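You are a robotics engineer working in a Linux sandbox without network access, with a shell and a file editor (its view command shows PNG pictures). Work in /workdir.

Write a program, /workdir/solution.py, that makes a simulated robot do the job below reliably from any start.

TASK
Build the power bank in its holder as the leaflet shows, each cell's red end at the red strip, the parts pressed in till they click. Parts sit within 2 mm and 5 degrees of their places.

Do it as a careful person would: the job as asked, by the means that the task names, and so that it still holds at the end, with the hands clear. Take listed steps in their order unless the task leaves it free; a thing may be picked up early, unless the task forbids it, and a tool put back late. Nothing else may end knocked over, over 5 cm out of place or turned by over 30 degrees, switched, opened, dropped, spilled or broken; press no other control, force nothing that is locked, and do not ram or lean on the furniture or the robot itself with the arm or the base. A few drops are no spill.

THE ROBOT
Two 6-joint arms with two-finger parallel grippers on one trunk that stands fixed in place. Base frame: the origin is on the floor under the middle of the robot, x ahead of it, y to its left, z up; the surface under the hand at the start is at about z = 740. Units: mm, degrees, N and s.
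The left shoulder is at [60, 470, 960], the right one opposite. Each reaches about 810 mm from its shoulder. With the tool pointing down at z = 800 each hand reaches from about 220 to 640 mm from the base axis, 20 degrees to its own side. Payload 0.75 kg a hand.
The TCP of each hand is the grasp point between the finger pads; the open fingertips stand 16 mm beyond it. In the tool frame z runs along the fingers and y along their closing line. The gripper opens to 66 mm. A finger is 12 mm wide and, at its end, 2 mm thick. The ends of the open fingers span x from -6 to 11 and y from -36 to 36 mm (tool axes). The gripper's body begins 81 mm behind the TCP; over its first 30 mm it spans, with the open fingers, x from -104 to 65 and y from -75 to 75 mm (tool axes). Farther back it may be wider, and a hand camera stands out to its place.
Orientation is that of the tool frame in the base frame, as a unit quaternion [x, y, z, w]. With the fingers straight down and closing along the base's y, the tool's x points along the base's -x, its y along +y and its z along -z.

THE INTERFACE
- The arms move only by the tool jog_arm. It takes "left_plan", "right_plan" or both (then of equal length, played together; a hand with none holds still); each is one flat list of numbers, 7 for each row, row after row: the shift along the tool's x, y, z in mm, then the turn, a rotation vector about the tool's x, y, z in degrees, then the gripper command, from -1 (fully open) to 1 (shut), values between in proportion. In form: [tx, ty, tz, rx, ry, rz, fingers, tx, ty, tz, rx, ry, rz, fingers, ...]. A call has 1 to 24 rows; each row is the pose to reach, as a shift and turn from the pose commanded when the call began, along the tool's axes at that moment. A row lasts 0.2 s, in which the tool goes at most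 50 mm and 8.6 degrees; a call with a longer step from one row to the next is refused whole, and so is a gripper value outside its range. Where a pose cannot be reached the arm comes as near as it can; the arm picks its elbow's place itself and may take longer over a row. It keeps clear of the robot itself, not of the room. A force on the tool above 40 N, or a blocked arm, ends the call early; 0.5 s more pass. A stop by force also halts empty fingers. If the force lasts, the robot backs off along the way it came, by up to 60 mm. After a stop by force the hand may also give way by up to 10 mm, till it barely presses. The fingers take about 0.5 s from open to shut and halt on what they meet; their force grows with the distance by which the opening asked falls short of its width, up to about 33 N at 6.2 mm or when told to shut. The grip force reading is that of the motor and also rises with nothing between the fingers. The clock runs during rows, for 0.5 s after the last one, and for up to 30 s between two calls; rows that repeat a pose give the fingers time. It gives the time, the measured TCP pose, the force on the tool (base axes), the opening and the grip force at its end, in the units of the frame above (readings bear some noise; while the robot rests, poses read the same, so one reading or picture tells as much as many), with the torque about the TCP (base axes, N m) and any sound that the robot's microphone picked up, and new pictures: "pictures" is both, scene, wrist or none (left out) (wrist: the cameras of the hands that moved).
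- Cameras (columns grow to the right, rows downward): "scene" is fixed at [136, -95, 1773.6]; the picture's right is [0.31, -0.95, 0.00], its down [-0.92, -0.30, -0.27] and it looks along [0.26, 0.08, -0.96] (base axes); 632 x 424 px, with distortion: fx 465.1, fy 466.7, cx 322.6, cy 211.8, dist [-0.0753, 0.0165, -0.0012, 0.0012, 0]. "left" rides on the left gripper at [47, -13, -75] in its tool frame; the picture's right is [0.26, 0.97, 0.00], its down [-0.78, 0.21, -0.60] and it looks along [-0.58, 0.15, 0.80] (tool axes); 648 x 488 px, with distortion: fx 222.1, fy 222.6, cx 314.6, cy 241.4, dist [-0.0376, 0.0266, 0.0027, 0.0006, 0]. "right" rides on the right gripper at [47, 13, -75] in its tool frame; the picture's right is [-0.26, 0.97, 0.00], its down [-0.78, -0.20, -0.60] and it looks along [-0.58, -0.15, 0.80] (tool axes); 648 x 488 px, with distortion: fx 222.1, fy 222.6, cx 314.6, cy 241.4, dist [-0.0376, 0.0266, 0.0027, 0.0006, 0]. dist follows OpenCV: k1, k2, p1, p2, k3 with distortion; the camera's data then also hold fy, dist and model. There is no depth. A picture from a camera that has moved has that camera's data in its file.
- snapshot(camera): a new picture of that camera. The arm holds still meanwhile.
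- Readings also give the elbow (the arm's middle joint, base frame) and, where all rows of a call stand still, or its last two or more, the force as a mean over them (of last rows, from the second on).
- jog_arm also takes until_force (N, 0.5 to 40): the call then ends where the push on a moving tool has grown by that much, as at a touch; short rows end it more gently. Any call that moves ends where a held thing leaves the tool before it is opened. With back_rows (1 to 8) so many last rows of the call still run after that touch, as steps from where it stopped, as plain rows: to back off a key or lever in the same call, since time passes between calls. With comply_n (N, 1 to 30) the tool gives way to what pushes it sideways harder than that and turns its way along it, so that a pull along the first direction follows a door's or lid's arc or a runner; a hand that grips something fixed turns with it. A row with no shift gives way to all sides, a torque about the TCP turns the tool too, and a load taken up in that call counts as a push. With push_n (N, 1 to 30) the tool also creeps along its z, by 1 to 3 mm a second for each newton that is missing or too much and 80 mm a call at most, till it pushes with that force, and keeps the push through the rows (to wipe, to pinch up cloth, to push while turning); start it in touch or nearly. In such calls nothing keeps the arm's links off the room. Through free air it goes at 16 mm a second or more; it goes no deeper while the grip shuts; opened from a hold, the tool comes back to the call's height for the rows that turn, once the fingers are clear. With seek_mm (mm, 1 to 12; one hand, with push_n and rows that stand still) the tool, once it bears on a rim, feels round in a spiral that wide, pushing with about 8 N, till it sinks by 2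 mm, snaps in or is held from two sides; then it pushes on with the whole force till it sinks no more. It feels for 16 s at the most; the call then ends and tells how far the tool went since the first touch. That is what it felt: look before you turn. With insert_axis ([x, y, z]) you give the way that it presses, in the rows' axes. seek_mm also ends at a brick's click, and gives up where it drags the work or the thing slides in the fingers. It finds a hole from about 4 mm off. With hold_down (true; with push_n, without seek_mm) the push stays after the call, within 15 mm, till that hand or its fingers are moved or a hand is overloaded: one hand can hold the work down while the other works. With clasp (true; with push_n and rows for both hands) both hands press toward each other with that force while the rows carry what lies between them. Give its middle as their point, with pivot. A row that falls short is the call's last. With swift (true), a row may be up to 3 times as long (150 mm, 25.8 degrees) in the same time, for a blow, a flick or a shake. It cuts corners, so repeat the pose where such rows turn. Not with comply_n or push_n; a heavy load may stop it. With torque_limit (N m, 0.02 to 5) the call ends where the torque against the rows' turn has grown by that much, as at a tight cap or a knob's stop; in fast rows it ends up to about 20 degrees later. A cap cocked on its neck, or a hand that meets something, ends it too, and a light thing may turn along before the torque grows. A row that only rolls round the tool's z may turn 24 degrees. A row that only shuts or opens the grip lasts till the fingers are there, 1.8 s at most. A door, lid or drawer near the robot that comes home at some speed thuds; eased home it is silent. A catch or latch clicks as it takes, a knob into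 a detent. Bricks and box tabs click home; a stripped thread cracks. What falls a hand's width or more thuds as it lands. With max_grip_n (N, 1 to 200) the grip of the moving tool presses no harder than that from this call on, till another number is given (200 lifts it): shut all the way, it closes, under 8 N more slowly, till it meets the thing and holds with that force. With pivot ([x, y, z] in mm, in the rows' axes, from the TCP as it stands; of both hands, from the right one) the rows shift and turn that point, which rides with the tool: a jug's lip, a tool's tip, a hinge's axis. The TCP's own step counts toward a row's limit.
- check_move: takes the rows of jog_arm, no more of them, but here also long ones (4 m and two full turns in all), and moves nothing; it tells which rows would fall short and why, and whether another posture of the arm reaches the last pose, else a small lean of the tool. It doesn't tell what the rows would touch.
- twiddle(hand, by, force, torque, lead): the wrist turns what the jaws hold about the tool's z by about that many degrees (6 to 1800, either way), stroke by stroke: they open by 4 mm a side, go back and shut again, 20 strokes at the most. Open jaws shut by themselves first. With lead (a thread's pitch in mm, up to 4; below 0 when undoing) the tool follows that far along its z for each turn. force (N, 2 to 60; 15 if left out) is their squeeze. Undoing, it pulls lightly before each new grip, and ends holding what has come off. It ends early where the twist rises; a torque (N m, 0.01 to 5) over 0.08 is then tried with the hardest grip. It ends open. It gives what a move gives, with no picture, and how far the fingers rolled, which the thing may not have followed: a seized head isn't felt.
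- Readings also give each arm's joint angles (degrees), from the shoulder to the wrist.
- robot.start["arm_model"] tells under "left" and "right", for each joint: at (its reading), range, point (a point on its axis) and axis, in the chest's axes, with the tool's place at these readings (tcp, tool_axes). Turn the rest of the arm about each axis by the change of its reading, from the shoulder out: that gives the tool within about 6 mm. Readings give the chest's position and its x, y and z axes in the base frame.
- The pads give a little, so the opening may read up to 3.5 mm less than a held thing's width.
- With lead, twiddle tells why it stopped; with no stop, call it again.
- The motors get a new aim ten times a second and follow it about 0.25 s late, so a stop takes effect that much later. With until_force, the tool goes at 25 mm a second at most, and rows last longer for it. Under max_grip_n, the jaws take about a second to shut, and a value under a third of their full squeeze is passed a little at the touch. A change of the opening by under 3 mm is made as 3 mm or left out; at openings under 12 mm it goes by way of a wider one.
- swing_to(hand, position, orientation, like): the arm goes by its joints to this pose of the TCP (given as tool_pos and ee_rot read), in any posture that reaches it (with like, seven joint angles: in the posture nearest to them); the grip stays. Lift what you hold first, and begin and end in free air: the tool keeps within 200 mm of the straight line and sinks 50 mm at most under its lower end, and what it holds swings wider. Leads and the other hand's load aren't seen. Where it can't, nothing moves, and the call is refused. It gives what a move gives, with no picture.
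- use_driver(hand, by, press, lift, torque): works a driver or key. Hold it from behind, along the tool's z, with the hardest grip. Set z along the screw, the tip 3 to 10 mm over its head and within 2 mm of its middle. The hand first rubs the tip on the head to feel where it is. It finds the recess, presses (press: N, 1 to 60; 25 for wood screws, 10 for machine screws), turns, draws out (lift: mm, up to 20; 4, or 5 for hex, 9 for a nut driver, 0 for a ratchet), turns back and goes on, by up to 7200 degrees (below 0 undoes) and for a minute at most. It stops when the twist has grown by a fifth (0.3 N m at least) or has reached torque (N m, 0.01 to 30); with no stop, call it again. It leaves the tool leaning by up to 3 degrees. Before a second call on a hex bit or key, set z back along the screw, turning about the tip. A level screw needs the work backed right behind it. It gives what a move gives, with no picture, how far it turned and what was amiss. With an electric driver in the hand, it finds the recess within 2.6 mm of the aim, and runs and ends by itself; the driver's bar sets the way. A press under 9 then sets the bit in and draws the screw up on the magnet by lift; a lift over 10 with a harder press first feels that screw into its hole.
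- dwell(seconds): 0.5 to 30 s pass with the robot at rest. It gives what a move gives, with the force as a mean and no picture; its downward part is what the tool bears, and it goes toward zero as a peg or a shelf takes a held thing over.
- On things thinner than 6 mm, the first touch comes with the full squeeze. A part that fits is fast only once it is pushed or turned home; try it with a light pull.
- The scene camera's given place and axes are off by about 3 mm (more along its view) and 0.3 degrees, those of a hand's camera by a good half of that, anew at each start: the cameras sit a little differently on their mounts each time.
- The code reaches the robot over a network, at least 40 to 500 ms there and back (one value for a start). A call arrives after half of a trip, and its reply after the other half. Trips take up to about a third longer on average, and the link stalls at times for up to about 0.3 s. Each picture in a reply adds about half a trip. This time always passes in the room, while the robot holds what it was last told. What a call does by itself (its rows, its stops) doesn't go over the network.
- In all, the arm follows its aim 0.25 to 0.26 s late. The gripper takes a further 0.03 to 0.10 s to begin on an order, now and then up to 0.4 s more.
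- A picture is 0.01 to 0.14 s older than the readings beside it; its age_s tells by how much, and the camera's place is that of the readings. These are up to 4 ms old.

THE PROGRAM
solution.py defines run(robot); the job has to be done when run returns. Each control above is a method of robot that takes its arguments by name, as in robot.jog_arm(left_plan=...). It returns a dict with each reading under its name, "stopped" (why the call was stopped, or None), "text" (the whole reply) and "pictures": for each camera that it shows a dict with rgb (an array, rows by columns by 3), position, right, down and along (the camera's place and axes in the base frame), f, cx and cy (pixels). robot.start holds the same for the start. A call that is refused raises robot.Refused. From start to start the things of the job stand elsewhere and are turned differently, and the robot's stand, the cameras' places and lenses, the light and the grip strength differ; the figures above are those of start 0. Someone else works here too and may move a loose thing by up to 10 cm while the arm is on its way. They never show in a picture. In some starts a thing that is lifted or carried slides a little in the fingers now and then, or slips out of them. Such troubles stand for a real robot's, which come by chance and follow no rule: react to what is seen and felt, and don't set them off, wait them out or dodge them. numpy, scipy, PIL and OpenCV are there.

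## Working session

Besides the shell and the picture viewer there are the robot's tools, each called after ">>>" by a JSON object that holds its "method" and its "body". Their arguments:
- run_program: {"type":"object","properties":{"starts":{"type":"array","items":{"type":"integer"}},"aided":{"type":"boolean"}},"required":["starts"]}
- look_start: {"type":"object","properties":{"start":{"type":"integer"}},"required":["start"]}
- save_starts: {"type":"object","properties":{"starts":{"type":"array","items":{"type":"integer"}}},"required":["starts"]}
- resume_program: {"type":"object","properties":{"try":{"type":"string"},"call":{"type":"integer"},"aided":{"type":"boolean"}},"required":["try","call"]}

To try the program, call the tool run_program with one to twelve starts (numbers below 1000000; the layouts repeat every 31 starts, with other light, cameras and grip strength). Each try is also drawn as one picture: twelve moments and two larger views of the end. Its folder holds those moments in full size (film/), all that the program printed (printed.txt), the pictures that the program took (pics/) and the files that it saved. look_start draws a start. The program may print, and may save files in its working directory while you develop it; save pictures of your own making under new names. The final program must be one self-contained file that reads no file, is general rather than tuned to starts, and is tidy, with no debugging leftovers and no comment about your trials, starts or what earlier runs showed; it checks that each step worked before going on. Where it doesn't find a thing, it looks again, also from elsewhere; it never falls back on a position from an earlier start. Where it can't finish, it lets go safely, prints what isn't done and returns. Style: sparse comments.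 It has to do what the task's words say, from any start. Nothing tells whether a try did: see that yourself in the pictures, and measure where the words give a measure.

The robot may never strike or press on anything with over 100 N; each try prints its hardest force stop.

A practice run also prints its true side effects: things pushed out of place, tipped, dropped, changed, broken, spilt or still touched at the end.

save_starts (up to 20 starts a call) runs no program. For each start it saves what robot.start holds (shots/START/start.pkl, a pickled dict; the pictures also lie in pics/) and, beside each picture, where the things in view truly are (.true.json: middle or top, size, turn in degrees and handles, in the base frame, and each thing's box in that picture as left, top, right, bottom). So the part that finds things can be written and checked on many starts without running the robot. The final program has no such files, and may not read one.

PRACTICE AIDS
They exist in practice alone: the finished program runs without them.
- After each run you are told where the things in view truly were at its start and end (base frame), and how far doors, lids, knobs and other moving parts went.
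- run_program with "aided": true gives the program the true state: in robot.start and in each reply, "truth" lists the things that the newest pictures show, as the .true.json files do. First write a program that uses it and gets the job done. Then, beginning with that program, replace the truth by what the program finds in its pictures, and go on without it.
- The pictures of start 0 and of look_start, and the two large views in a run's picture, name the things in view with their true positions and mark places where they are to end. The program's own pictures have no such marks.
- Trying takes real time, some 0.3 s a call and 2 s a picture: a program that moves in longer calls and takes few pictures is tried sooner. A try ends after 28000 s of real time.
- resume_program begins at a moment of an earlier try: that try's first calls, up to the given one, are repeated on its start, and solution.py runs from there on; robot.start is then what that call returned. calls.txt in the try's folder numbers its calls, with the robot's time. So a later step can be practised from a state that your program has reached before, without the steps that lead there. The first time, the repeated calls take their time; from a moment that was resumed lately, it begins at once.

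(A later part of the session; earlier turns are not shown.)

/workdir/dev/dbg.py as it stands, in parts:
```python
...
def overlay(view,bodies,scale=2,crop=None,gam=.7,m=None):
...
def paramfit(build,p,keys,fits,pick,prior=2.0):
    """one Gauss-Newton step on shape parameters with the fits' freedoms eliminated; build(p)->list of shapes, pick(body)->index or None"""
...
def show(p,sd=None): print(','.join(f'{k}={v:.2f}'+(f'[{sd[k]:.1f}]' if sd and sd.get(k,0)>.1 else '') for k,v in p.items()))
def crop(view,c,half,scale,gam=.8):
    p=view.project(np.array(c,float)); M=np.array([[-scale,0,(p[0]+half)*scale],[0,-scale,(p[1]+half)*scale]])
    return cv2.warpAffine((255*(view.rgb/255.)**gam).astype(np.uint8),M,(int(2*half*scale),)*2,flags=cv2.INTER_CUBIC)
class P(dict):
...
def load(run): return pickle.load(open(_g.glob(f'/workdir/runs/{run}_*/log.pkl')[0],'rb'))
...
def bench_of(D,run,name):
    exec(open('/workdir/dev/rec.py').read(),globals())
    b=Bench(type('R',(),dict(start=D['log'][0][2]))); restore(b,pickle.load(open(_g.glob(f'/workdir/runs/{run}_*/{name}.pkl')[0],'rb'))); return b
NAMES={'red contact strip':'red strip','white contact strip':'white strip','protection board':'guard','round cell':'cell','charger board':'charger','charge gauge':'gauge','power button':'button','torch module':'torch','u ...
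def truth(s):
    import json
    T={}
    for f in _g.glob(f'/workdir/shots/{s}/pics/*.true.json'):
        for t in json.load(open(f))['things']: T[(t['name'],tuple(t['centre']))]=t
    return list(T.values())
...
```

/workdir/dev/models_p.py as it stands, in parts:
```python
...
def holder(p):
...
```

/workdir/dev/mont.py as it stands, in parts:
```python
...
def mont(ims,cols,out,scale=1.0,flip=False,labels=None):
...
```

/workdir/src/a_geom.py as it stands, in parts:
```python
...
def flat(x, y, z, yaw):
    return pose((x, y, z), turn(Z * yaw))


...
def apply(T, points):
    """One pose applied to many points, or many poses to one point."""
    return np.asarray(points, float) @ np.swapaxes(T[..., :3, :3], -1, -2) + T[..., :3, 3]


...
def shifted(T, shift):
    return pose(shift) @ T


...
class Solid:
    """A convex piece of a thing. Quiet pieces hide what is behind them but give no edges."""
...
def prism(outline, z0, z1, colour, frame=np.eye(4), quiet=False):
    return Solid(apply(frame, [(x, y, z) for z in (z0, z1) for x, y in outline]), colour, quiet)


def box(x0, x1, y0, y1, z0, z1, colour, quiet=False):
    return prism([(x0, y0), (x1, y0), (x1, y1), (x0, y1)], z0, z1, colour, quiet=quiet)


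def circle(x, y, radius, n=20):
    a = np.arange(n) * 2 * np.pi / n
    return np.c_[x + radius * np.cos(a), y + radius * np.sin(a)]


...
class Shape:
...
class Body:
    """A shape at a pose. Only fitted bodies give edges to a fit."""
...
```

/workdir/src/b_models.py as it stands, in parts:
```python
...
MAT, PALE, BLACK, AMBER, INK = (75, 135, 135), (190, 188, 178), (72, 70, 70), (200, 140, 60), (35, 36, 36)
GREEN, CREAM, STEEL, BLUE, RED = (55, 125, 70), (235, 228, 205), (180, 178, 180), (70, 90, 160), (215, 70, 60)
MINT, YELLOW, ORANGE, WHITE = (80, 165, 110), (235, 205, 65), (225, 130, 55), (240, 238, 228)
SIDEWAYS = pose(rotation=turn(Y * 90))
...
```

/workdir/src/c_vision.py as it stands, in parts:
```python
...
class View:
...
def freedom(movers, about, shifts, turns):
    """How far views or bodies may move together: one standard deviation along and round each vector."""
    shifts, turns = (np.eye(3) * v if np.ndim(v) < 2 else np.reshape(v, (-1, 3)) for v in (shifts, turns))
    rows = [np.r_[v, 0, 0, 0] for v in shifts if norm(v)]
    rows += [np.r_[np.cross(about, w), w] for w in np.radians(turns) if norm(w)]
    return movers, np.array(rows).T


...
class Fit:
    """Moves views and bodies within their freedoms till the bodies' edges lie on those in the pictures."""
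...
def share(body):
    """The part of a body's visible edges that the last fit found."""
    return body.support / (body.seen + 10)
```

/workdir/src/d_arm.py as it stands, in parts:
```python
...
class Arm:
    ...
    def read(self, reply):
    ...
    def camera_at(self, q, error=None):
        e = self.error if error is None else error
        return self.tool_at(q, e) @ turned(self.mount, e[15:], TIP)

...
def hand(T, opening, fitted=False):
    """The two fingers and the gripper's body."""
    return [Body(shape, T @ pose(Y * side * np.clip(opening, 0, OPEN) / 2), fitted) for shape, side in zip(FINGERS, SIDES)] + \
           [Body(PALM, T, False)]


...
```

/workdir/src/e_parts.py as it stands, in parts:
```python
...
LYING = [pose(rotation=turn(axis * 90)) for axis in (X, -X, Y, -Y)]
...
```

```bash
cd /workdir && for f in build rec x e4 e5 e6 pre dbg models_p mont; do echo "#### $f"; cat dev/$f.py; done; cat /tmp/t7.py
```

```text
#### build
"""python dev/build.py [extra dev files...]: concatenates src/ and the extras into solution.py"""
import glob,sys
open('/workdir/solution.py','w').write(''.join(open(f).read() for f in sorted(glob.glob('/workdir/src/*.py'))+sys.argv[1:]))
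#### rec


import pickle, time, os
np.set_printoptions(precision=2, suppress=True, linewidth=200)
LOG = []
class Rec:
    def __init__(s, r): s.r = r; s.start = r.start; s.Refused = r.Refused; LOG.append(('start', {}, r.start))
    def __getattr__(s, n):
        def f(**k):
            x = getattr(s.r, n)(**k); LOG.append((n, k, x)); return x
        return f
def dump(**k): pickle.dump(dict(k, log=LOG), open('log.pkl', 'wb'))
def save(b, name):
    """state for resume_program"""
    rs = [a.robot for a in b.arms], b.robot
    for a in b.arms: a.robot = None
    b.robot = None
    st = dict(holder=b.holder.T, sight=[(s[0].side, *s[1:]) for s in b.sightings], parts=[(p.name, p.T, p.seated) for p in b.parts],
              arms=[dict({k: v for k, v in a.__dict__.items() if k not in ('reply', 'robot', 'held')}, held=b.parts.index(a.held) if a.held else None) for a in b.arms])
    b.robot = rs[1]
    for a in b.arms: a.robot = rs[1]
    pickle.dump(st, open(name + '.pkl', 'wb')); print('saved', name, 'at call', sum(n not in ('start',) for n, _, _ in LOG), 't', b.arms[0].reply['t'], b.arms[1].reply['t'])
def restore(b, st):
    b.holder.T = st['holder']; b.sightings = [(b.arms[s[0] == 'right'], *s[1:]) for s in st['sight']]
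    b.parts = [Part(n, T) for n, T, _ in st['parts']]
    for p, (_, _, s) in zip(b.parts, st['parts']): p.seated = s
    for a, d in zip(b.arms, st['arms']): a.__dict__.update(d); a.held = None if d['held'] is None else b.parts[d['held']]
#### x
def tr(r, name): return [(t['centre'], t['tilt'], t['yaw']) for t in r.get('truth', []) if name in t['name']]
def extra(r): return {k: v for k, v in r.items() if k not in ('text', 'truth', 'pictures') and k[:4] not in ('left', 'righ', 'ches')}
def refit(b, arm, part, views, size=4):
    views.append((b.view(arm), b.scene(arm, [part])))
    Fit(views, [freedom([part], part.middle, np.diag([size, size, size]), np.diag([1, 1, size * 1.5]))] + [freedom([v], v.T[:3, 3], 0.2, 0.1) for v, _ in views], (24, 8, 3))
    print('refit', part.T[:3, 3], turn_of(part.T), '%.2f' % share(part))
def rel(b, arm, seat, name='charger'):
    view = b.sight(arm); ok = find_hold(b, arm); C = view.T @ inv(arm.camera_at(arm.q))
    E = inv(seat) @ C @ arm.held.T
    print(len(LOG) - 1, 'rel', E[:3, 3], turn_of(E), '%.2f' % share(arm.held), 'hold', (inv(arm.hold) @ np.r_[TIP, 1])[:3], 'F', arm.reply[arm.side + '_wrist_force'], tr(arm.reply, name), extra(arm.reply))
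    return C
def orbit(b, A, c, n, rng, dist=(70, 125), slant=(5, 55), tag=''):
    """views with the camera aimed about at c"""
    out = []; tries = 0; az0 = rng.uniform(0, 360); Q = []
    while len(Q) < n and tries < 4000:
        tries += 1
        T = pointed(A, np.zeros(3), rng.uniform(0, 45), rng.uniform(-165, 165), rng.uniform(-70, 70))
        T = turned(T, Z * (heading(c - A.shoulder) - heading(-A.shoulder)), np.zeros(3))
        cam = T @ A.mount; d = unit(cam[:3, :3] @ (rng.uniform(-.3, .3), rng.uniform(-.8, .1), 1))
        if not slant[0] < angle_between(d, -Z) < slant[1]: continue
        T = shifted(T, c - d * rng.uniform(*dist) - cam[:3, 3]); q = A.joints_for(T)
        if strain(q) > 3 or lowest(hand(T, 66)) < 757 or clearance(hand(T, 66), b.obstacles(), 9) < 8: continue
        Q.append(q)
    Q.sort(key=lambda q: q[5] if A.q[5] < 0 else -q[5])
    for q in Q: b.travel(A, q, 'wrist'); out.append(len(LOG) - 1)
    print(tag, out); return out
#### e4
def run(robot):
    robot = Rec(robot); b = Bench(robot); L, R = b.arms
    tr = {t['name']: t for t in robot.start['truth']}
    H = tr['red contact strip']['centre']; b.holder.T = flat(485 if H[0] < 610 else 535, round((H[1] - 250) / 50) * 50 + 15, TABLE, 0)
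    try:
        for A in (L, R): A.swing(A.aim)
        for A in (L, R):
            b.park(b.other(A)); b.find_mount(A); b.tour(A); print(A.side, A.mount[:3, 3] - MOUNTS[A.side][:3, 3], A.error, A.play.T, b.holder.T[:3, 3], len(b.sightings))
        save(b, 'a')
        for n in ('charger board', 'power button', 'torch module', 'charge gauge', 'protection board'):
            c = np.array(tr[n]['centre'])
            for roll, sw in ((150, 0), (20, 0), (-90, 0)):
                b.travel(R, pointed(R, c + Z * 45, 25, roll, sw), 'wrist'); print(n, len(LOG) - 1, end='; ')
        save(b, 'b')
    finally:
        dump()
#### e5
def refit(b, arm, part, views, size=4):
    views.append((b.view(arm), b.scene(arm, [part])))
    Fit(views, [freedom([part], part.middle, np.diag([size, size, size]), np.diag([1, 1, size * 1.5]))] + [freedom([v], v.T[:3, 3], 0.2, 0.1) for v, _ in views], (24, 8, 3))
    print('refit', part.T[:3, 3], turn_of(part.T), '%.2f' % share(part))
def rel(b, arm, seat):
    view = b.sight(arm); ok = find_hold(b, arm); C = view.T @ inv(arm.camera_at(arm.q))
    E = inv(seat) @ C @ arm.held.T
    print(len(LOG) - 1, 'rel', E[:3, 3], turn_of(E), 'share %.2f %.2f' % (share(b.holder), share(arm.held)), 'C', apply(C, arm.tip) - arm.tip, 'hold', (inv(arm.hold) @ np.r_[TIP, 1])[:3], 'F', arm.reply[arm.side + '_wrist_force'])
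    return C
def run(robot):
    robot = Rec(robot); b = Bench(robot); L, R = b.arms
    restore(b, pickle.load(open('/workdir/runs/013_start19/a.pkl', 'rb')))
    for a in b.arms: a.play = np.c_[np.zeros(6), PLAY]
    d = b.holder.T[:3, 3] - (535, -35, 740)
    part = Part('charger', shifted(flat(532, -314, 755, -15), d)); b.parts = [part, Part('lid', shifted(flat(370, -13, 760, 8), d))]
    seat = b.holder.T @ BOARD
    try:
        st = Planner(b, part, seat).plan()[0]; A = st.arm; views = []
        b.travel(A, hover(A, part.T @ st.grip, 55), 'wrist'); refit(b, A, part, views, 6)
        move({A: A.line(shifted(part.T @ st.grip, Z * 14))}, 'wrist'); refit(b, A, part, views, 1.5)
        A.grip = st.width + 6; T = part.T @ st.grip
        move({A: A.line(shifted(T, Z * 5), 4)}); print(A.tip - apply(T, TIP))
        move({A: A.line(T, 3)}, 'wrist'); print(A.tip - apply(T, TIP)); 
        r = squeeze(A, 0, 'wrist'); print(r['text'][:10], A.opening, r[A.side + '_grip_force'], A.tip - apply(T, TIP))
        A.held, A.hold, A.width = part, inv(A.tool) @ part.T, st.width
        move({A: A.line(shifted(A.tool, Z * 25))}, 'wrist'); h = A.hold; print(find_hold(b, A), share(part), (inv(h) @ A.hold)[:3, 3], turn_of(inv(h) @ A.hold), A.opening)
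        b.travel(A, hover(A, seat @ inv(A.hold), 25), 'wrist'); C = rel(b, A, seat)
        move({A: A.line(inv(C) @ shifted(seat, Z * 12) @ inv(A.hold), 4)}, 'wrist'); C = rel(b, A, seat)
        move({A: A.line(inv(C) @ shifted(seat, Z * 5) @ inv(A.hold), 3)}, 'wrist'); C = rel(b, A, seat)
        save(b, 'a')
        for z in (2, -1, -4):
            r = move({A: A.line(inv(C) @ shifted(seat, Z * z) @ inv(A.hold), 3)}, 'wrist', free=False); rel(b, A, seat); print([k for k in r if k[:4] not in ('left', 'righ', 'ches')])
    finally:
        dump()
#### e6
def run(robot):
    robot = Rec(robot); b = Bench(robot); L, A = b.arms
    restore(b, pickle.load(open('/workdir/runs/014_start19/a.pkl', 'rb'))); seat = b.holder.T @ BOARD; A.read(robot.start); A.aim = A.q
    d = b.holder.T[:3, 3] - (535, -35, 740); rng = np.random.default_rng(0); V = {}
    try:
        squeeze(A, 42); A.held.T = seat; A.held.seated = True; A.held = None
        move({A: A.line(shifted(A.tool, Z * 30))}); A.grip = 66; A.swing(A.aim)
        V['charger'] = orbit(b, A, seat[:3, 3], 16, rng)
        for n, c in (('torch', (474, -81, 745)), ('button', (604, -180, 744)), ('guard', (575, -238, 754)), ('gauge', (624, -18, 745)), ('cell', (478, 79, 749))):
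            V[n] = orbit(b, A, np.array(c) + d, 6, rng, (70, 130), (5, 70), n)
        save(b, 'a')
    finally:
        dump(V=V)
#### pre
import glob as _g
for _f in sorted(_g.glob('/workdir/src/*.py'))+['/workdir/dev/dbg.py']: exec(compile(open(_f).read(),_f,'exec'))
#### dbg
import sys,pickle,time; sys.path.insert(0,'/workdir/dev')
from mont import mont
import numpy as np, cv2
np.set_printoptions(precision=2,suppress=True,linewidth=200)
def overlay(view,bodies,scale=2,crop=None,gam=.7,m=None):
    im=(255*(view.rgb/255.)**gam).astype(np.uint8)
    im=cv2.resize(im,None,fx=scale,fy=scale,interpolation=cv2.INTER_CUBIC)
    if m is None: m=view.edge_points(bodies,3000); good=np.ones(len(m['n']),bool)
    else: good=m['good']
    px=(view.pixels(m['n'])+.5)*scale-.5
    for p,g in zip(px,good): cv2.circle(im,tuple(int(round(v*16)) for v in p),8,(255,255,0) if g else (255,0,255),-1,cv2.LINE_8,4)
    if crop is not None:
        c,w,h=crop; c=view.project(c)*scale; x=int(np.clip(c[0]-w/2,0,im.shape[1]-w)); y=int(np.clip(c[1]-h/2,0,im.shape[0]-h)); im=im[y:y+h,x:x+w]
    return im
def paramfit(build,p,keys,fits,pick,prior=2.0):
    """one Gauss-Newton step on shape parameters with the fits' freedoms eliminated; build(p)->list of shapes, pick(body)->index or None"""
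    base=build(p); D=[]
    for k in keys:
        q=type(p)(p); q[k]+=1e-3; D.append([(a.points-b.points)/1e-3 for a,b in zip(build(q),base)])
    H=np.eye(len(keys))/prior**2; g=np.zeros(len(keys))
    for fit in fits:
        Js,Ks,r,w=[],[],[],[]
        for m in fit.matches:
            K=np.zeros((len(m['J']),len(keys)))
            for b,body in enumerate(m['bodies']):
                j=pick(body)
                if j is None: continue
                i=m['body']==b; s=body.shape; e=m['edge'][i]; u=(s.span[e,0]+(s.span[e,1]-s.span[e,0])*m['u'][i])[:,None]
                for k in range(len(keys)):
                    d=D[k][j][s.ends[e,0]]*(1-u)+D[k][j][s.ends[e,1]]*u
                    K[i,k]=((d@body.T[:3,:3].T)*m['pull'][i]).sum(1)
            ww=m['quality']*np.exp(-.5*(m['miss']/1.0)**2); t=ww.sum(1)
            Js.append(m['J']);Ks.append(K);r.append((ww*m['miss']).sum(1)/(t+1e-9));w.append(m['weight']*t/(t+.15))
        if not Js: continue
        J,K,r,w=map(np.concatenate,(Js,Ks,r,w))
        A=(J.T*w)@J+np.eye(J.shape[1]); B=(J.T*w)@K
        H+=(K.T*w)@K-B.T@np.linalg.solve(A,B); g+=(K.T*w)@r-B.T@np.linalg.solve(A,(J.T*w)@r-fit.theta)
    d=np.linalg.solve(H,g)
    for k,v in zip(keys,d): p[k]=float(p[k]+v)
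    return dict(zip(keys,np.sqrt(np.diag(np.linalg.inv(H)))))
def show(p,sd=None): print(','.join(f'{k}={v:.2f}'+(f'[{sd[k]:.1f}]' if sd and sd.get(k,0)>.1 else '') for k,v in p.items()))
def crop(view,c,half,scale,gam=.8):
    p=view.project(np.array(c,float)); M=np.array([[-scale,0,(p[0]+half)*scale],[0,-scale,(p[1]+half)*scale]])
    return cv2.warpAffine((255*(view.rgb/255.)**gam).astype(np.uint8),M,(int(2*half*scale),)*2,flags=cv2.INTER_CUBIC)
class P(dict):
    __getattr__=dict.__getitem__
def load(run): return pickle.load(open(_g.glob(f'/workdir/runs/{run}_*/log.pkl')[0],'rb'))
def arm_of(reply,side):
    class R: start=reply
    return Arm(R,side)
def replay_aims(D,side):
    """yields (index,name,q before,q,aim,previous row's aim)"""
    A=arm_of(D['log'][0][2],side); T=linkage(A.shoulder,A.q)[2]
    for i,(n,k,r) in enumerate(D['log']):
        if n=='swing_to' and k['hand']==side: prev=T; T=pose(k['position'],Rotation.from_quat(k['orientation']).as_matrix())
        elif n=='jog_arm' and side+'_plan' in k:
            rows=np.reshape(k[side+'_plan'],(-1,7)); Ts=[T]+[T@pose(x[:3],turn(x[3:6])) for x in rows]; T=Ts[-1]
            prev=next((t for t in Ts[::-1] if max(gap(t,T))>1e-3),T)
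        else: continue
        q0=A.q; A.read(r); yield i,n,q0,A.q,angles(A.shoulder,T),angles(A.shoulder,prev)
        if r['stopped']: T=linkage(A.shoulder,A.q)[2]
def bench_of(D,run,name):
    exec(open('/workdir/dev/rec.py').read(),globals())
    b=Bench(type('R',(),dict(start=D['log'][0][2]))); restore(b,pickle.load(open(_g.glob(f'/workdir/runs/{run}_*/{name}.pkl')[0],'rb'))); return b
NAMES={'red contact strip':'red strip','white contact strip':'white strip','protection board':'guard','round cell':'cell','charger board':'charger','charge gauge':'gauge','power button':'button','torch module':'torch','upper shell':'lid'}
def truth(s):
    import json
    T={}
    for f in _g.glob(f'/workdir/shots/{s}/pics/*.true.json'):
        for t in json.load(open(f))['things']: T[(t['name'],tuple(t['centre']))]=t
    return list(T.values())
def parts_of(things,rng=np.random.default_rng(0)):
    out=[]
    for t in things:
        n=NAMES.get(t['name'])
        if not n: continue
        yaw=t['yaw']+(90 if n in ('cell','charger','lid','gauge','torch') else 0); T=flat(0,0,0,yaw)
        if n=='button': T=T@LYING[2]
        if n in('gauge','torch'): T=T@LYING[rng.integers(2)]
        T[:3,3]=np.array(t['centre'])-T[:3,:3]@SHAPES[n].middle
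        out.append(Part(n,resting(SHAPES[n],T,max(740,t['foot_top_z'][0]))))
    return out
#### models_p
MAT, TRAY_GREY, BLACK, AMBER = (75, 135, 135), (190, 188, 178), (72, 70, 70), (200, 140, 60)
FINGER=(42,42,40)
class P(dict):
    __getattr__=dict.__getitem__
HP=P(px=49.47,py=109.31,pr=5.6,pz=4.91,sx=42.8,sy=103.35,sr=3.21,ox=43.5,oy=95.89,oz=15.54,wx=39.83,wy=92.53,wz=20.7,wl=46,ex=38.83,ey=91.66,er=4.51,ez=25.36,ix=35.66,iy=88.39,lx=36.58,ly=89.07,lz=27.65,fz=18,cx=23.86,cy=75.7,cl=3.49,cw=1.0,dl=3.56,dw=.87,dx=32.55,dt=1.51,dz=26.28,gy=-49.3,gi=1.9,go=4.0,gx=30.14,gz=27.45,by=-70.89,bx=33.35,bw=15.2,bt=1.35,bz=20.04,bl=15)
def holder(p):
    s=[prism(rounded(p.px,p.py,p.pr),0,p.pz,(80,78,80)),box(-p.ox,p.ox,-p.oy,p.oy,p.pz,p.oz,AMBER)]
    for a in (-1,1):
        s+=[box(-p.wx,p.wx,a*p.wy,a*p.oy,p.oz,p.wz,AMBER),box(a*p.ix,a*p.lx,-p.iy+2,p.iy-2,p.ez,p.lz,BLACK),box(-p.ix+2,p.ix-2,a*p.iy,a*p.ly,p.ez,p.lz,BLACK)]
        o=rounded(p.ex,p.ey,p.er)
        s+=[prism([q for q in o if a*q[0]>p.ix+.01]+[(a*p.ix,b*(p.ey-.4)) for b in (-1,1)],p.fz,p.ez,BLACK),
            prism([(b*p.ix,a*y) for b in (-1,1) for y in (p.iy,p.ey-.4)]+[(b*(p.ex-p.er),a*p.ey) for b in (-1,1)],p.fz,p.ez,BLACK)]
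        s+=[box(-p.ix,p.ix,p.gy+a*p.gi,p.gy+a*p.go,p.fz,p.gz,BLACK),box(a*p.gx,a*p.ix,p.gy-p.gi,p.gy+p.gi,p.fz,p.gz,BLACK)]
        s+=[box(a*p.bx,a*(p.bx+p.bt),p.by-p.bw-p.bt,p.by+p.bw+p.bt,p.fz,p.bz,BLACK)]
        for b in (-1,1):
            s+=[prism(circle(a*p.sx,b*p.sy,p.sr),p.pz,p.pz+.1,(215,215,210)),box(a*p.wx,a*p.ox,b*p.wl,b*p.oy,p.oz,p.wz,AMBER)]
            s+=[box(a*p.bl,a*p.bx,p.by+b*p.bw,p.by+b*(p.bw+p.bt),p.fz,p.bz,BLACK)]
    s+=[prism(rounded(p.ex,p.ey,p.er),p.oz,p.fz,BLACK),box(-p.gx,p.gx,p.gy-p.gi,p.gy+p.gi,p.fz,p.fz+.1,(15,15,15))]
    for i in range(6):
        y=p.cy-22*i
        s+=[box(p.cx-p.cl,p.cx+p.cl,y-p.cw,y+p.cw,p.fz,p.fz+.05,(200,70,65)),box(p.cx-p.cw,p.cx+p.cw,y-p.cl,y+p.cl,p.fz,p.fz+.06,(200,70,65)),
            box(-p.cx-p.dw,-p.cx+p.dw,y-p.dl,y+p.dl,p.fz,p.fz+.05,(200,200,190)),box(-p.dx,p.dx,y+11-p.dt,y+11+p.dt,p.fz,p.dz,BLACK)]
    return Shape(s)
FP=P(x0=-2.2,x1=7.7,t0=1.9,b=-21.75,f=18.5,s=5.45,t1=20.1,t2=30)
def finger(p,side):
    def sec(z,x0,x1,y0,y1): return [(x,side*y,z) for x in (x0,x1) for y in (y0,y1)]
    tip,mid,knee=sec(16,p.x0,p.x1,0,p.t0),sec(-38,p.b,p.f,p.s,p.s+p.t1),sec(-49,-27,27,6.8,6.8+p.t2)
    return Shape([Solid(tip+mid,FINGER),Solid(mid+knee+sec(-58,-27,27,7.6,7.6+p.t2),FINGER,True),Solid(sec(-58,-19,19,7.6,40)+sec(-85,-19,19,9,40),FINGER,True)])
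PCB,CREAM,STEEL,BLUE,RED,MINT,YELLOW,ORANGE,GREY,INK=(55,125,70),(235,228,205),(190,188,190),(70,90,160),(215,70,60),(80,165,110),(235,205,65),(225,130,55),(170,170,172),(30,32,32)
CP=P(hx=33,hy=15,t=2,uz=8,u0=5.5,u1=17.5,v0=-15,v1=-1,rz=5,w=1.4,tx=26,ty=-7,ta=5.3,tb=6.3,gx=0,gy=7.5,ga=13.3,gb=5.8,bx=-26,by=8,ba=4.8,bb=4.8,kx=-25,ky=-8,kh=3.5,kz=4.5)
def charger(p):
    s=[box(-p.hx,p.hx,-p.hy,p.hy,0,p.t,PCB),box(p.kx-p.kh,p.kx+p.kh,p.ky-p.kh,p.ky+p.kh,p.t,p.kz,(105,100,102))]
    s+=[box(a*p.u0,a*p.u1,p.v0,p.v1,p.t,p.uz,STEEL) for a in (-1,1)]
    for x,y,a,b in ((p.tx,p.ty,p.ta,p.tb),(p.gx,p.gy,p.ga,p.gb),(p.bx,p.by,p.ba,p.bb)): s+=rim(x,y,a,b,p.w,p.t,p.rz,CREAM)
    return Shape(s)
GP=P(hx=30,hy=1.5,h=17,c0=10,c1=20,cw=2.5,z0=10,z1=14.5,g=6.5,gw=1.2,g0=1,g1=4)
def guard(p):
    s=[box(-p.hx,p.hx,-p.hy,p.hy,0,p.h,BLUE)]
    s+=[box(a*c-p.cw,a*c+p.cw,-p.hy-.1,p.hy+.1,p.z0,p.z1,(55,55,58)) for a in (-1,1) for c in (p.c0,p.c1)]
    s+=[box(k*p.g-p.gw,k*p.g+p.gw,-p.hy-.1,p.hy+.1,p.g0,p.g1,(190,160,100)) for k in range(-2,3)]
    return Shape(s)
SIDE=pose(rotation=turn(Y*90))
SP=P(hx=1,hy=65,h=17,r=4,z=9,k=22,b=.2)
def strip(p,c=RED,d=(185,182,180)):
    return Shape([box(-p.hx,p.hx,-p.hy,p.hy,0,p.h,c)]+[prism(circle(-p.z,(k-2.5)*p.k,p.r,12),-p.hx-p.b,p.hx+p.b,d,SIDE) for k in range(6)])
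LP=P(r=9,a=-32.5,b=25,c=32,e=7,f=7,n=3,nz=32.5)
def cell(p):
    o=circle(0,0,p.r,24)
    return Shape([prism(o,p.a,p.b,MINT,SIDE),prism(o,p.b,p.c,RED,SIDE),prism(circle(0,0,p.e,16),p.a-.05,p.a,GREY,SIDE),prism(circle(0,0,p.f,16),p.c,p.c+.05,(200,195,185),SIDE)])
UP=P(hx=13,hy=5.5,h=16,k=15.7)
def gauge(p): return Shape([box(-p.hx,p.hx,-p.hy,p.hy,0,p.k,CREAM),box(-p.hx,p.hx,-p.hy,p.hy,p.k,p.h,INK)])
TP=P(hx=5,hy=6,h=14,r=4)
def torch(p): return Shape([box(-p.hx,p.hx,-p.hy,p.hy,0,p.h,YELLOW),prism(circle(0,0,p.r,12),p.h,p.h+.1,(215,210,200))])
BP=P(r=4.5,h=16,c=3.8,k=17)
def button(p): return Shape([prism(circle(0,0,p.r,20),0,p.h,ORANGE),prism(circle(0,0,p.c,20),p.h,p.k,ORANGE)])
DP=P(hx=39,hy=92,r=5,h=13,ox=-26,oy=-63,orad=5,wx=26,wy=-78,wr=3.5,kx=0,ky=-63,ka=11,kb=4.5)
def lid(p): return Shape([prism(rounded(p.hx,p.hy,p.r),0,p.h,GREY),prism(circle(p.ox,p.oy,p.orad,16),p.h,p.h+.1,ORANGE),prism(circle(p.wx,p.wy,p.wr,16),p.h,p.h+.1,(245,243,230)),box(p.kx-p.ka,p.kx+p.ka,p.ky-p.kb,p.ky+p.kb,p.h,p.h+.1,INK)])

def split(p):
    S=holder(p).solids; fr=[x for x in S if tuple(x.colour) in ((80,78,80),AMBER,(215,215,210))]
    return [Shape(fr),Shape([x for x in S if not any(x is y for y in fr)])]
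CP.update(hx=32.64,hy=14.69,t=2.50,uz=7.59,u0=4.71,u1=17.06,v0=-14.17,v1=-0.66,rz=4.07,w=1.21,tx=26.02,ty=-3.81,ta=5.28,tb=6.28,gx=0.06,gy=7.62,ga=13.30,gb=5.74,bx=-24.79,by=7.09,ba=4.75,bb=4.81,kx=-24.90,ky=-7.84,kh=3.67,kz=5.47)
#### mont
import cv2,numpy as np,pickle,sys
def mont(ims,cols,out,scale=1.0,flip=False,labels=None):
    o=[]
    for i,im in enumerate(ims):
        im=np.ascontiguousarray(im[::-1,::-1] if flip else im)
        im=cv2.resize(im,None,fx=scale,fy=scale,interpolation=cv2.INTER_CUBIC if scale>1 else cv2.INTER_AREA)
        if labels is not None: cv2.putText(im,str(labels[i]),(4,18),0,.6,(255,255,0),2)
        o.append(im)
    h=max(i.shape[0] for i in o); w=max(i.shape[1] for i in o)
    o=[np.pad(i,((0,h-i.shape[0]),(0,w-i.shape[1]),(0,0))) for i in o]
    while len(o)%cols: o.append(o[0]*0)
    cv2.imwrite(out,np.vstack([np.hstack(o[i:i+cols]) for i in range(0,len(o),cols)])[...,::-1])
exec(open('/workdir/dev/pre.py').read())
def tilt(T): return round(angle_between(T[:3,2],-Z))
for s in map(int,sys.argv[1:]):
    b=Bench(type('R',(),dict(start=pickle.load(open(f'shots/{s}/start.pkl','rb')))))
    b.parts=parts_of(truth(s)); R=[p for p in b.parts if p.name=='red strip'][0].middle
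    b.holder.T=flat(485 if R[0]<610 else 535, round((R[1]-250)/50)*50+15,740,0); print('start',s,b.holder.T[:2,3])
    for name,seat in STEPS[:-1]:
        p=[p for p in b.parts if p.name==name and not p.seated]
        if not p: continue
        p=p[0]; t=time.time(); pl=Planner(b,p,b.holder.T@seat); st=pl.plan()
        print('  ',name,p.middle.round(),'NONE' if st is None else ' '.join(f"{x.what}:{x.arm.side[0]}{tilt(x.T@x.grip)}/q3={x.arm.joints_for(x.T@x.grip)[2]:.0f}" for x in st),len(pl.checked),'%.1fs'%(time.time()-t))
        p.T=b.holder.T@seat; p.seated=True
```

View /workdir/start0/pics/000_scene.png

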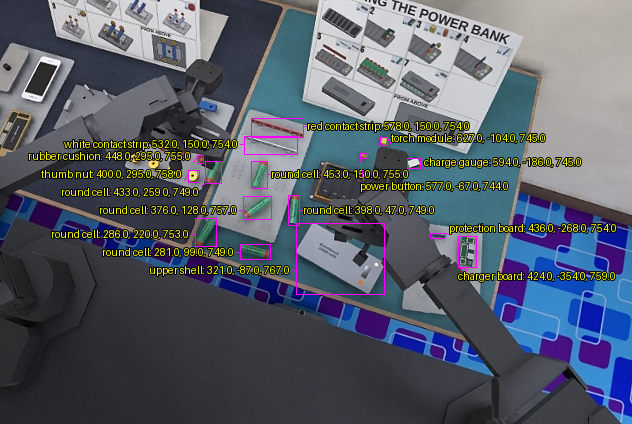

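```bash
cd /workdir && ls v | head -80; ls runs; cat > /tmp/a1.py <<'E'
exec(open('/workdir/dev/pre.py').read())
D=load('018'); b=bench_of(D,'018','a'); A=b.arms[1]
d=b.holder.T[:3,3]-(535,-35,740)
ims=[]
for n,c in (('torch', (474, -81, 745)), ('button', (604, -180, 744)), ('gauge', (624, -18, 745)), ('cell', (478, 79, 749))):
    for i in D['V'][n]:
        r=D['log'][i][2]; A.read(r); v=View(r['pictures']['right'],A.camera_at(A.q))
        h=45 if n!='cell' else 90
        ims.append(crop(v,np.array(c)+d,h,130/h))
mont(ims,6,'v/a.png')
print([t for t in D['log'][-1][2]['truth']][:3])
E
python /tmp/a1.py
```

```text
a.png
b.png
hand.png
sc0.png
sc12.png
sc16.png
sc4.png
sc8.png
003_start4
004_start4
005_start4
006_start4
007_start4
008_start2
009_start2
010_start2
011_start2
012_start2
013_start19
014_start19
015_start19
016_start19
017_start19
018_start19Traceback (most recent call last):
  File "/tmp/a1.py", line 11, in <module>
    print([t for t in D['log'][-1][2]['truth']][:3])
                      ~~~~~~~~~~~~~~~^^^^^^^^^
KeyError: 'truth'
```

View /workdir/v/a.png

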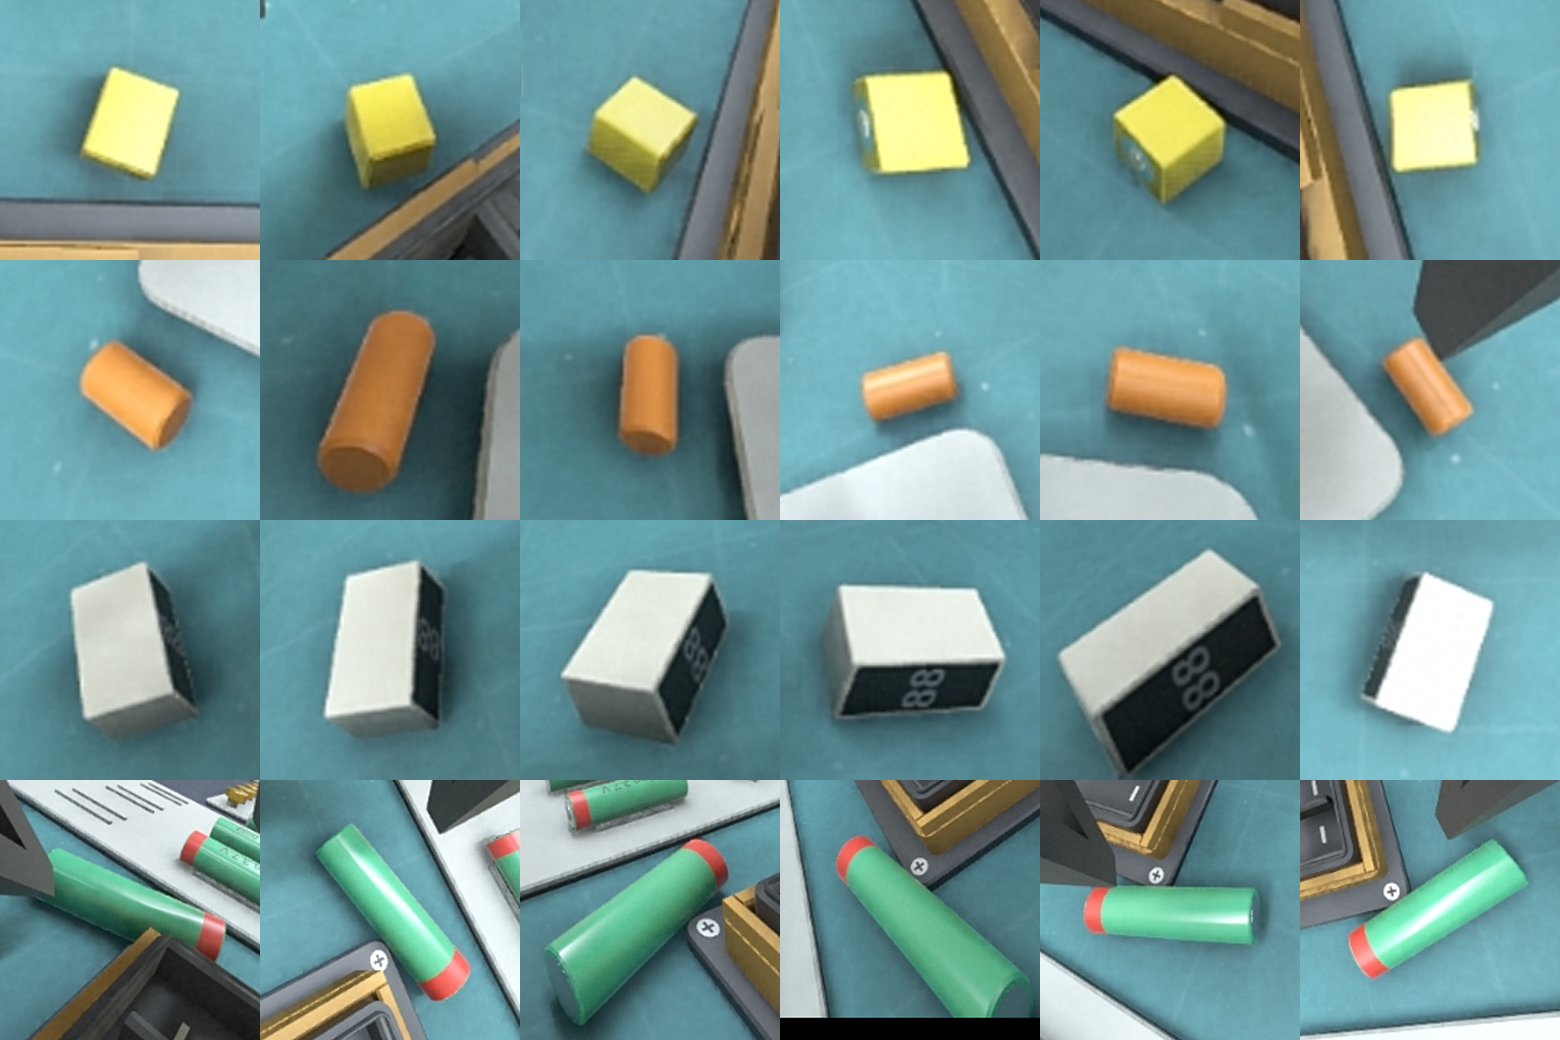

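```bash
cd /workdir && cat > /tmp/a2.py <<'E'
exec(open('/workdir/dev/pre.py').read())
import collections
C=collections.defaultdict(collections.Counter)
for s in range(31):
    for t in truth(s):
        if t['name'] in NAMES: C[t['name']][(tuple(t['size']),t['tilt'],tuple(t['foot_top_z']))]+=1
for k,v in C.items(): print(k,dict(v))
print([t for t in truth(19) if t['name'] in ('torch module','upper shell','power button')])
print(collections.Counter(t['name'] for s in range(31) for t in truth(s)))
E
python /tmp/a2.py; cat runs/018_start19/calls.txt | tail -5; ls runs/018_start19
```

```text
red contact strip {((130.0, 2.0, 17.0), 0, (746.0, 763.0)): 31}
white contact strip {((130.0, 2.0, 17.0), 0, (746.0, 763.0)): 28, ((130.0, 2.0, 17.0), 4, (746.0, 763.0)): 1, ((130.0, 2.0, 17.0), 10, (746.0, 763.0)): 1, ((130.0, 2.0, 17.0), 5, (746.0, 763.0)): 1}
protection board {((60.0, 3.0, 17.0), 0, (746.0, 763.0)): 31}
round cell {((18.0, 65.0, 18.0), 9, (739.0, 766.0)): 2, ((18.0, 65.0, 18.0), 3, (746.0, 767.0)): 1, ((18.0, 65.0, 18.0), 0, (740.0, 758.0)): 37, ((18.0, 65.0, 18.0), 163, (738.0, 761.0)): 2, ((18.0, 65.0, 18.0), 3, (746.0, 765.0)): 56, ((18.0, 65.0, 18.0), 84, (745.0, 765.0)): 1, ((18.0, 65.0, 18.0), 39, (742.0, 771.0)): 1, ((18.0, 65.0, 18.0), 6, (745.0, 765.0)): 15, ((18.0, 65.0, 18.0), 5, (745.0, 768.0)): 1, ((18.0, 65.0, 18.0), 41, (742.0, 768.0)): 1, ((18.0, 65.0, 18.0), 84, (739.0, 759.0)): 1, ((18.0, 65.0, 18.0), 14, (744.0, 770.0)): 1, ((18.0, 65.0, 18.0), 8, (740.0, 767.0)): 1, ((18.0, 65.0, 18.0), 4, (745.0, 767.0)): 1, ((18.0, 65.0, 18.0), 169, (739.0, 768.0)): 1, ((18.0, 65.0, 18.0), 152, (737.0, 761.0)): 1, ((18.0, 65.0, 18.0), 59, (743.0, 772.0)): 1, ((18.0, 65.0, 18.0), 12, (739.0, 770.0)): 1, ((18.0, 65.0, 18.0), 141, (736.0, 768.0)): 1, ((18.0, 65.0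, 18.0), 6, (740.0, 764.0)): 1, ((18.0, 65.0, 18.0), 74, (738.0, 772.0)): 1, ((18.0, 65.0, 18.0), 170, (739.0, 767.0)): 1, ((18.0, 65.0, 18.0), 49, (736.0, 762.0)): 1, ((18.0, 65.0, 18.0), 96, (745.0, 765.0)): 2, ((18.0, 65.0, 18.0), 163, (744.0, 767.0)): 1, ((18.0, 65.0, 18.0), 17, (744.0, 770.0)): 1, ((18.0, 65.0, 18.0), 5, (740.0, 764.0)): 1, ((18.0, 65.0, 18.0), 91, (740.0, 758.0)): 1, ((18.0, 65.0, 18.0), 10, (739.0, 767.0)): 1, ((18.0, 65.0, 18.0), 118, (743.0, 767.0)): 1, ((18.0, 65.0, 18.0), 6, (743.0, 767.0)): 1, ((18.0, 65.0, 18.0), 124, (736.0, 762.0)): 1, ((18.0, 65.0, 18.0), 6, (747.0, 768.0)): 3, ((18.0, 65.0, 18.0), 87, (739.0, 768.0)): 1, ((18.0, 65.0, 18.0), 6, (745.0, 769.0)): 1, ((18.0, 65.0, 18.0), 51, (736.0, 762.0)): 1, ((18.0, 65.0, 18.0), 95, (739.0, 759.0)): 1, ((18.0, 65.0, 18.0), 5, (744.0, 767.0)): 1, ((18.0, 65.0, 18.0), 155, (737.0, 761.0)): 1, ((18.0, 65.0, 18.0), 55, (736.0, 769.0)): 1, ((18.0, 65.0, 18.0), 30, (737.0, 762.0)): 1, ((18.0, 65.0, 18.0), 148, (737.0, 762.0)): 1, ((18.0, 65.0, 18.0), 140, (742.0, 768.0)): 1, ((18.0, 65.0, 18.0), 174, (739.0, 759.0)): 1, ((18.0, 65.0, 18.0), 173, (739.0, 759.0)): 1, ((18.0, 65.0, 18.0), 133, (736.0, 762.0)): 1, ((18.0, 65.0, 18.0), 104, (738.0, 760.0)): 1, ((18.0, 65.0, 18.0), 30, (737.0, 772.0)): 1, ((18.0, 65.0, 18.0), 17, (746.0, 769.0)): 1, ((18.0, 65.0, 18.0), 7, (740.0, 766.0)): 2, ((18.0, 65.0, 18.0), 96, (739.0, 759.0)): 1, ((18.0, 65.0, 18.0), 161, (744.0, 767.0)): 1, ((18.0, 65.0, 18.0), 176, (739.0, 759.0)): 1, ((18.0, 65.0, 18.0), 86, (739.0, 767.0)): 2, ((18.0, 65.0, 18.0), 178, (740.0, 759.0)): 1, ((18.0, 65.0, 18.0), 101, (738.0, 760.0)): 1, ((18.0, 65.0, 18.0), 5, (743.0, 767.0)): 1, ((18.0, 65.0, 18.0), 9, (739.0, 765.0)): 1, ((18.0, 65.0, 18.0), 155, (737.0, 769.0)): 1, ((18.0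, 65.0, 18.0), 106, (738.0, 760.0)): 1, ((18.0, 65.0, 18.0), 10, (739.0, 768.0)): 1, ((18.0, 65.0, 18.0), 8, (739.0, 759.0)): 1, ((18.0, 65.0, 18.0), 45, (742.0, 771.0)): 1, ((18.0, 65.0, 18.0), 110, (736.0, 763.0)): 1, ((18.0, 65.0, 18.0), 2, (746.0, 765.0)): 1, ((18.0, 65.0, 18.0), 3, (745.0, 765.0)): 1, ((18.0, 65.0, 18.0), 129, (736.0, 762.0)): 1, ((18.0, 65.0, 18.0), 39, (742.0, 768.0)): 1, ((18.0, 65.0, 18.0), 169, (744.0, 766.0)): 1, ((18.0, 65.0, 18.0), 58, (743.0, 768.0)): 1, ((18.0, 65.0, 18.0), 116, (737.0, 772.0)): 1, ((18.0, 65.0, 18.0), 58, (737.0, 768.0)): 1, ((18.0, 65.0, 18.0), 32, (737.0, 762.0)): 1, ((18.0, 65.0, 18.0), 39, (742.0, 769.0)): 1}
charger board {((30.0, 66.0, 8.0), 0, (755.0, 763.0)): 31}
charge gauge {((11.0, 26.0, 16.0), 90, (740.0, 751.0)): 22, ((11.0, 26.0, 16.0), 90, (746.0, 757.0)): 7, ((11.0, 26.0, 16.0), 112, (740.0, 756.0)): 1, ((11.0, 26.0, 16.0), 81, (740.0, 762.0)): 1}
power button {((9.0, 9.0, 17.0), 90, (740.0, 749.0)): 20, ((9.0, 9.0, 17.0), 90, (746.0, 755.0)): 6, ((9.0, 9.0, 17.0), 90, (739.0, 750.0)): 2, ((9.0, 9.0, 17.0), 90, (745.0, 756.0)): 1, ((9.0, 9.0, 17.0), 90, (738.0, 751.0)): 1}
torch module {((12.0, 10.0, 14.0), 90, (740.0, 750.0)): 26, ((12.0, 10.0, 14.0), 90, (746.0, 756.0)): 5}
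upper shell {((184.0, 78.0, 13.0), 0, (760.0, 773.0)): 31}
[{'name': 'power button', 'centre': [604.0, -180.0, 744.0], 'size': [9.0, 9.0, 17.0], 'yaw': 73.0, 'tilt': 90, 'foot_top_z': [739.0, 750.0]}, {'name': 'torch module', 'centre': [474.0, -81.0, 745.0], 'size': [12.0, 10.0, 14.0], 'yaw': -107.0, 'tilt': 90, 'foot_top_z': [740.0, 750.0]}, {'name': 'upper shell', 'centre': [370.0, -13.0, 767.0], 'size': [184.0, 78.0, 13.0], 'yaw': -82.0, 'tilt': 0, 'foot_top_z': [760.0, 773.0], 'box': [80, 94, 232, 167]}]
Counter({'round cell': 186, 'red contact strip': 31, 'white contact strip': 31, 'protection board': 31, 'charger board': 31, 'charge gauge': 31, 'torch module': 31, 'upper shell': 31, 'power button': 30, 'parts board': 27, 'thumb nut': 17, 'lower shell': 12, 'rubber cushion': 4, 'gold phone': 1, 'orange pad': 1, 'stop peg': 1})
82 263.6 s jog_arm
83 269.1 s jog_arm
84 271.1 s jog_arm
85 274.6 s jog_arm
86 277.8 s jog_arm
a.pkl
calls.txt
film
film.png
log.pkl
pics
printed.txt
solution.py
```

```bash
cd /workdir && cat > /tmp/a3.py <<'E'
exec(open('/workdir/dev/pre.py').read())
D=load('018'); b=bench_of(D,'018','a'); A=b.arms[1]
d=b.holder.T[:3,3]-(535,-35,740)
def torch(p): return [Shape([box(-p.hx,p.hx,-p.hy,p.hy,0,p.h,YELLOW),prism(circle(0,0,p.r,16),p.h,p.h+p.t,(100,140,140))])]
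def gauge(p): return [Shape([box(-p.hx,p.hx,-p.hy,p.hy,0,p.h,(215,212,200)),box(-p.ix,p.ix,-p.iy,p.iy,p.h,p.h+.05,INK)])]
def button(p): return [Shape([Solid([(*c,z) for r,z in ((p.r-p.c0,0),(p.r,p.c0),(p.r,p.h-p.c1),(p.r-p.c1,p.h)) for c in circle(0,0,r,20)],ORANGE)])]
def cell(p): return [Shape([prism(circle(0,0,p.r,24),p.a,p.b,MINT,SIDEWAYS),prism(circle(0,0,p.r,24),p.b,p.c,RED,SIDEWAYS),prism(circle(0,0,p.e,16),p.a-.05,p.a,(100,140,140),SIDEWAYS)])]
ims=[]
for n,c,build,p,keys in (('torch',(474,-81,745),torch,P(hx=5,hy=6,h=13.3,r=4,t=.3),['hy','h','r']),('gauge',(624,-18,745),gauge,P(hx=13,hy=5.5,h=16,ix=12.5,iy=5),['hy','h','ix','iy']),
    ('button',(604,-180,744),button,P(r=4.5,h=17,c0=.6,c1=.6),['r','c0','c1']),('cell',(478,79,749),cell,P(r=9,a=-32.5,b=25,c=32,e=7),['r','b','c','e'])):
    views=[]
    for i in D['V'][n]:
        r=D['log'][i][2]; A.read(r); views.append((View(r['pictures']['right'],A.camera_at(A.q)),hand(A.tool,A.opening)[:2]))
    best=None; S=build(p)[0]; T0=[v.T for v,_ in views]
    for R in ([flat(0,0,0,y)@LYING[k] for y in range(0,360,20) for k in {'torch':[2],'gauge':[0],'button':[2]}[n]] if n!='cell' else [flat(0,0,0,y) for y in range(0,360,20)]):
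        body=Body(S,shifted(R,np.array(c)+d-apply(R,S.middle))); b.holder.fitted=False
        for (v,_),T in zip(views,T0): v.T=T
        sc=[(v,[body,b.holder]+h) for v,h in views[:6]]
        f=Fit(sc,[freedom([body],body.middle,3,np.diag([2,2,10]))]+[freedom([v],v.T[:3,3],.5,.15) for v,_ in views],(20,8,3),200)
        if best is None or share(body)>best[0]: best=share(body),body.T,[v.T for v,_ in views]
    body.T=best[1]
    for (v,_),T in zip(views,best[2]): v.T=T
    for it in range(5):
        body.shape=build(p)[0]
        f=Fit(sc,[freedom([body],body.middle,1,2)]+[freedom([v],v.T[:3,3],.4,.1) for v,_ in views],(4,3),400)
        sd=paramfit(build,p,keys,[f],lambda x:0 if x is body else None)
    print(n,share(body),body.middle-d,body.T[:3,2]); show(p,sd)
    for m in f.matches: ims.append(overlay(m['view'],None,4,(body.middle,260,260),m=m) if n!='cell' else overlay(m['view'],None,1,(body.middle,260,260),m=m))
mont(ims,6,'v/a.png')
E
python /tmp/a3.py
```

```text
torch 0.7716501507970702 [472.89 -80.53 743.93] [-0.96  0.28  0.02]
hx=5.00,hy=5.88,h=13.75[0.1],r=3.92[0.2],t=0.30
gauge 0.905434258042571 [625.31 -17.5  743.88] [-0.38 -0.93 -0.  ]
hx=13.00,hy=5.21,h=16.50[0.1],ix=12.00,iy=4.94
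button 0.8332511100148002 [ 604.12 -179.04  742.5 ] [ 0.96 -0.29  0.01]
r=4.47,h=17.00,c0=0.46[0.1],c1=0.58[0.2]
cell 0.4209717450792982 [477.55  79.61 746.7 ] [-0.   -0.03  1.  ]
r=9.11,a=-32.50,b=24.70[0.2],c=32.18[0.3],e=7.46[0.1]
```

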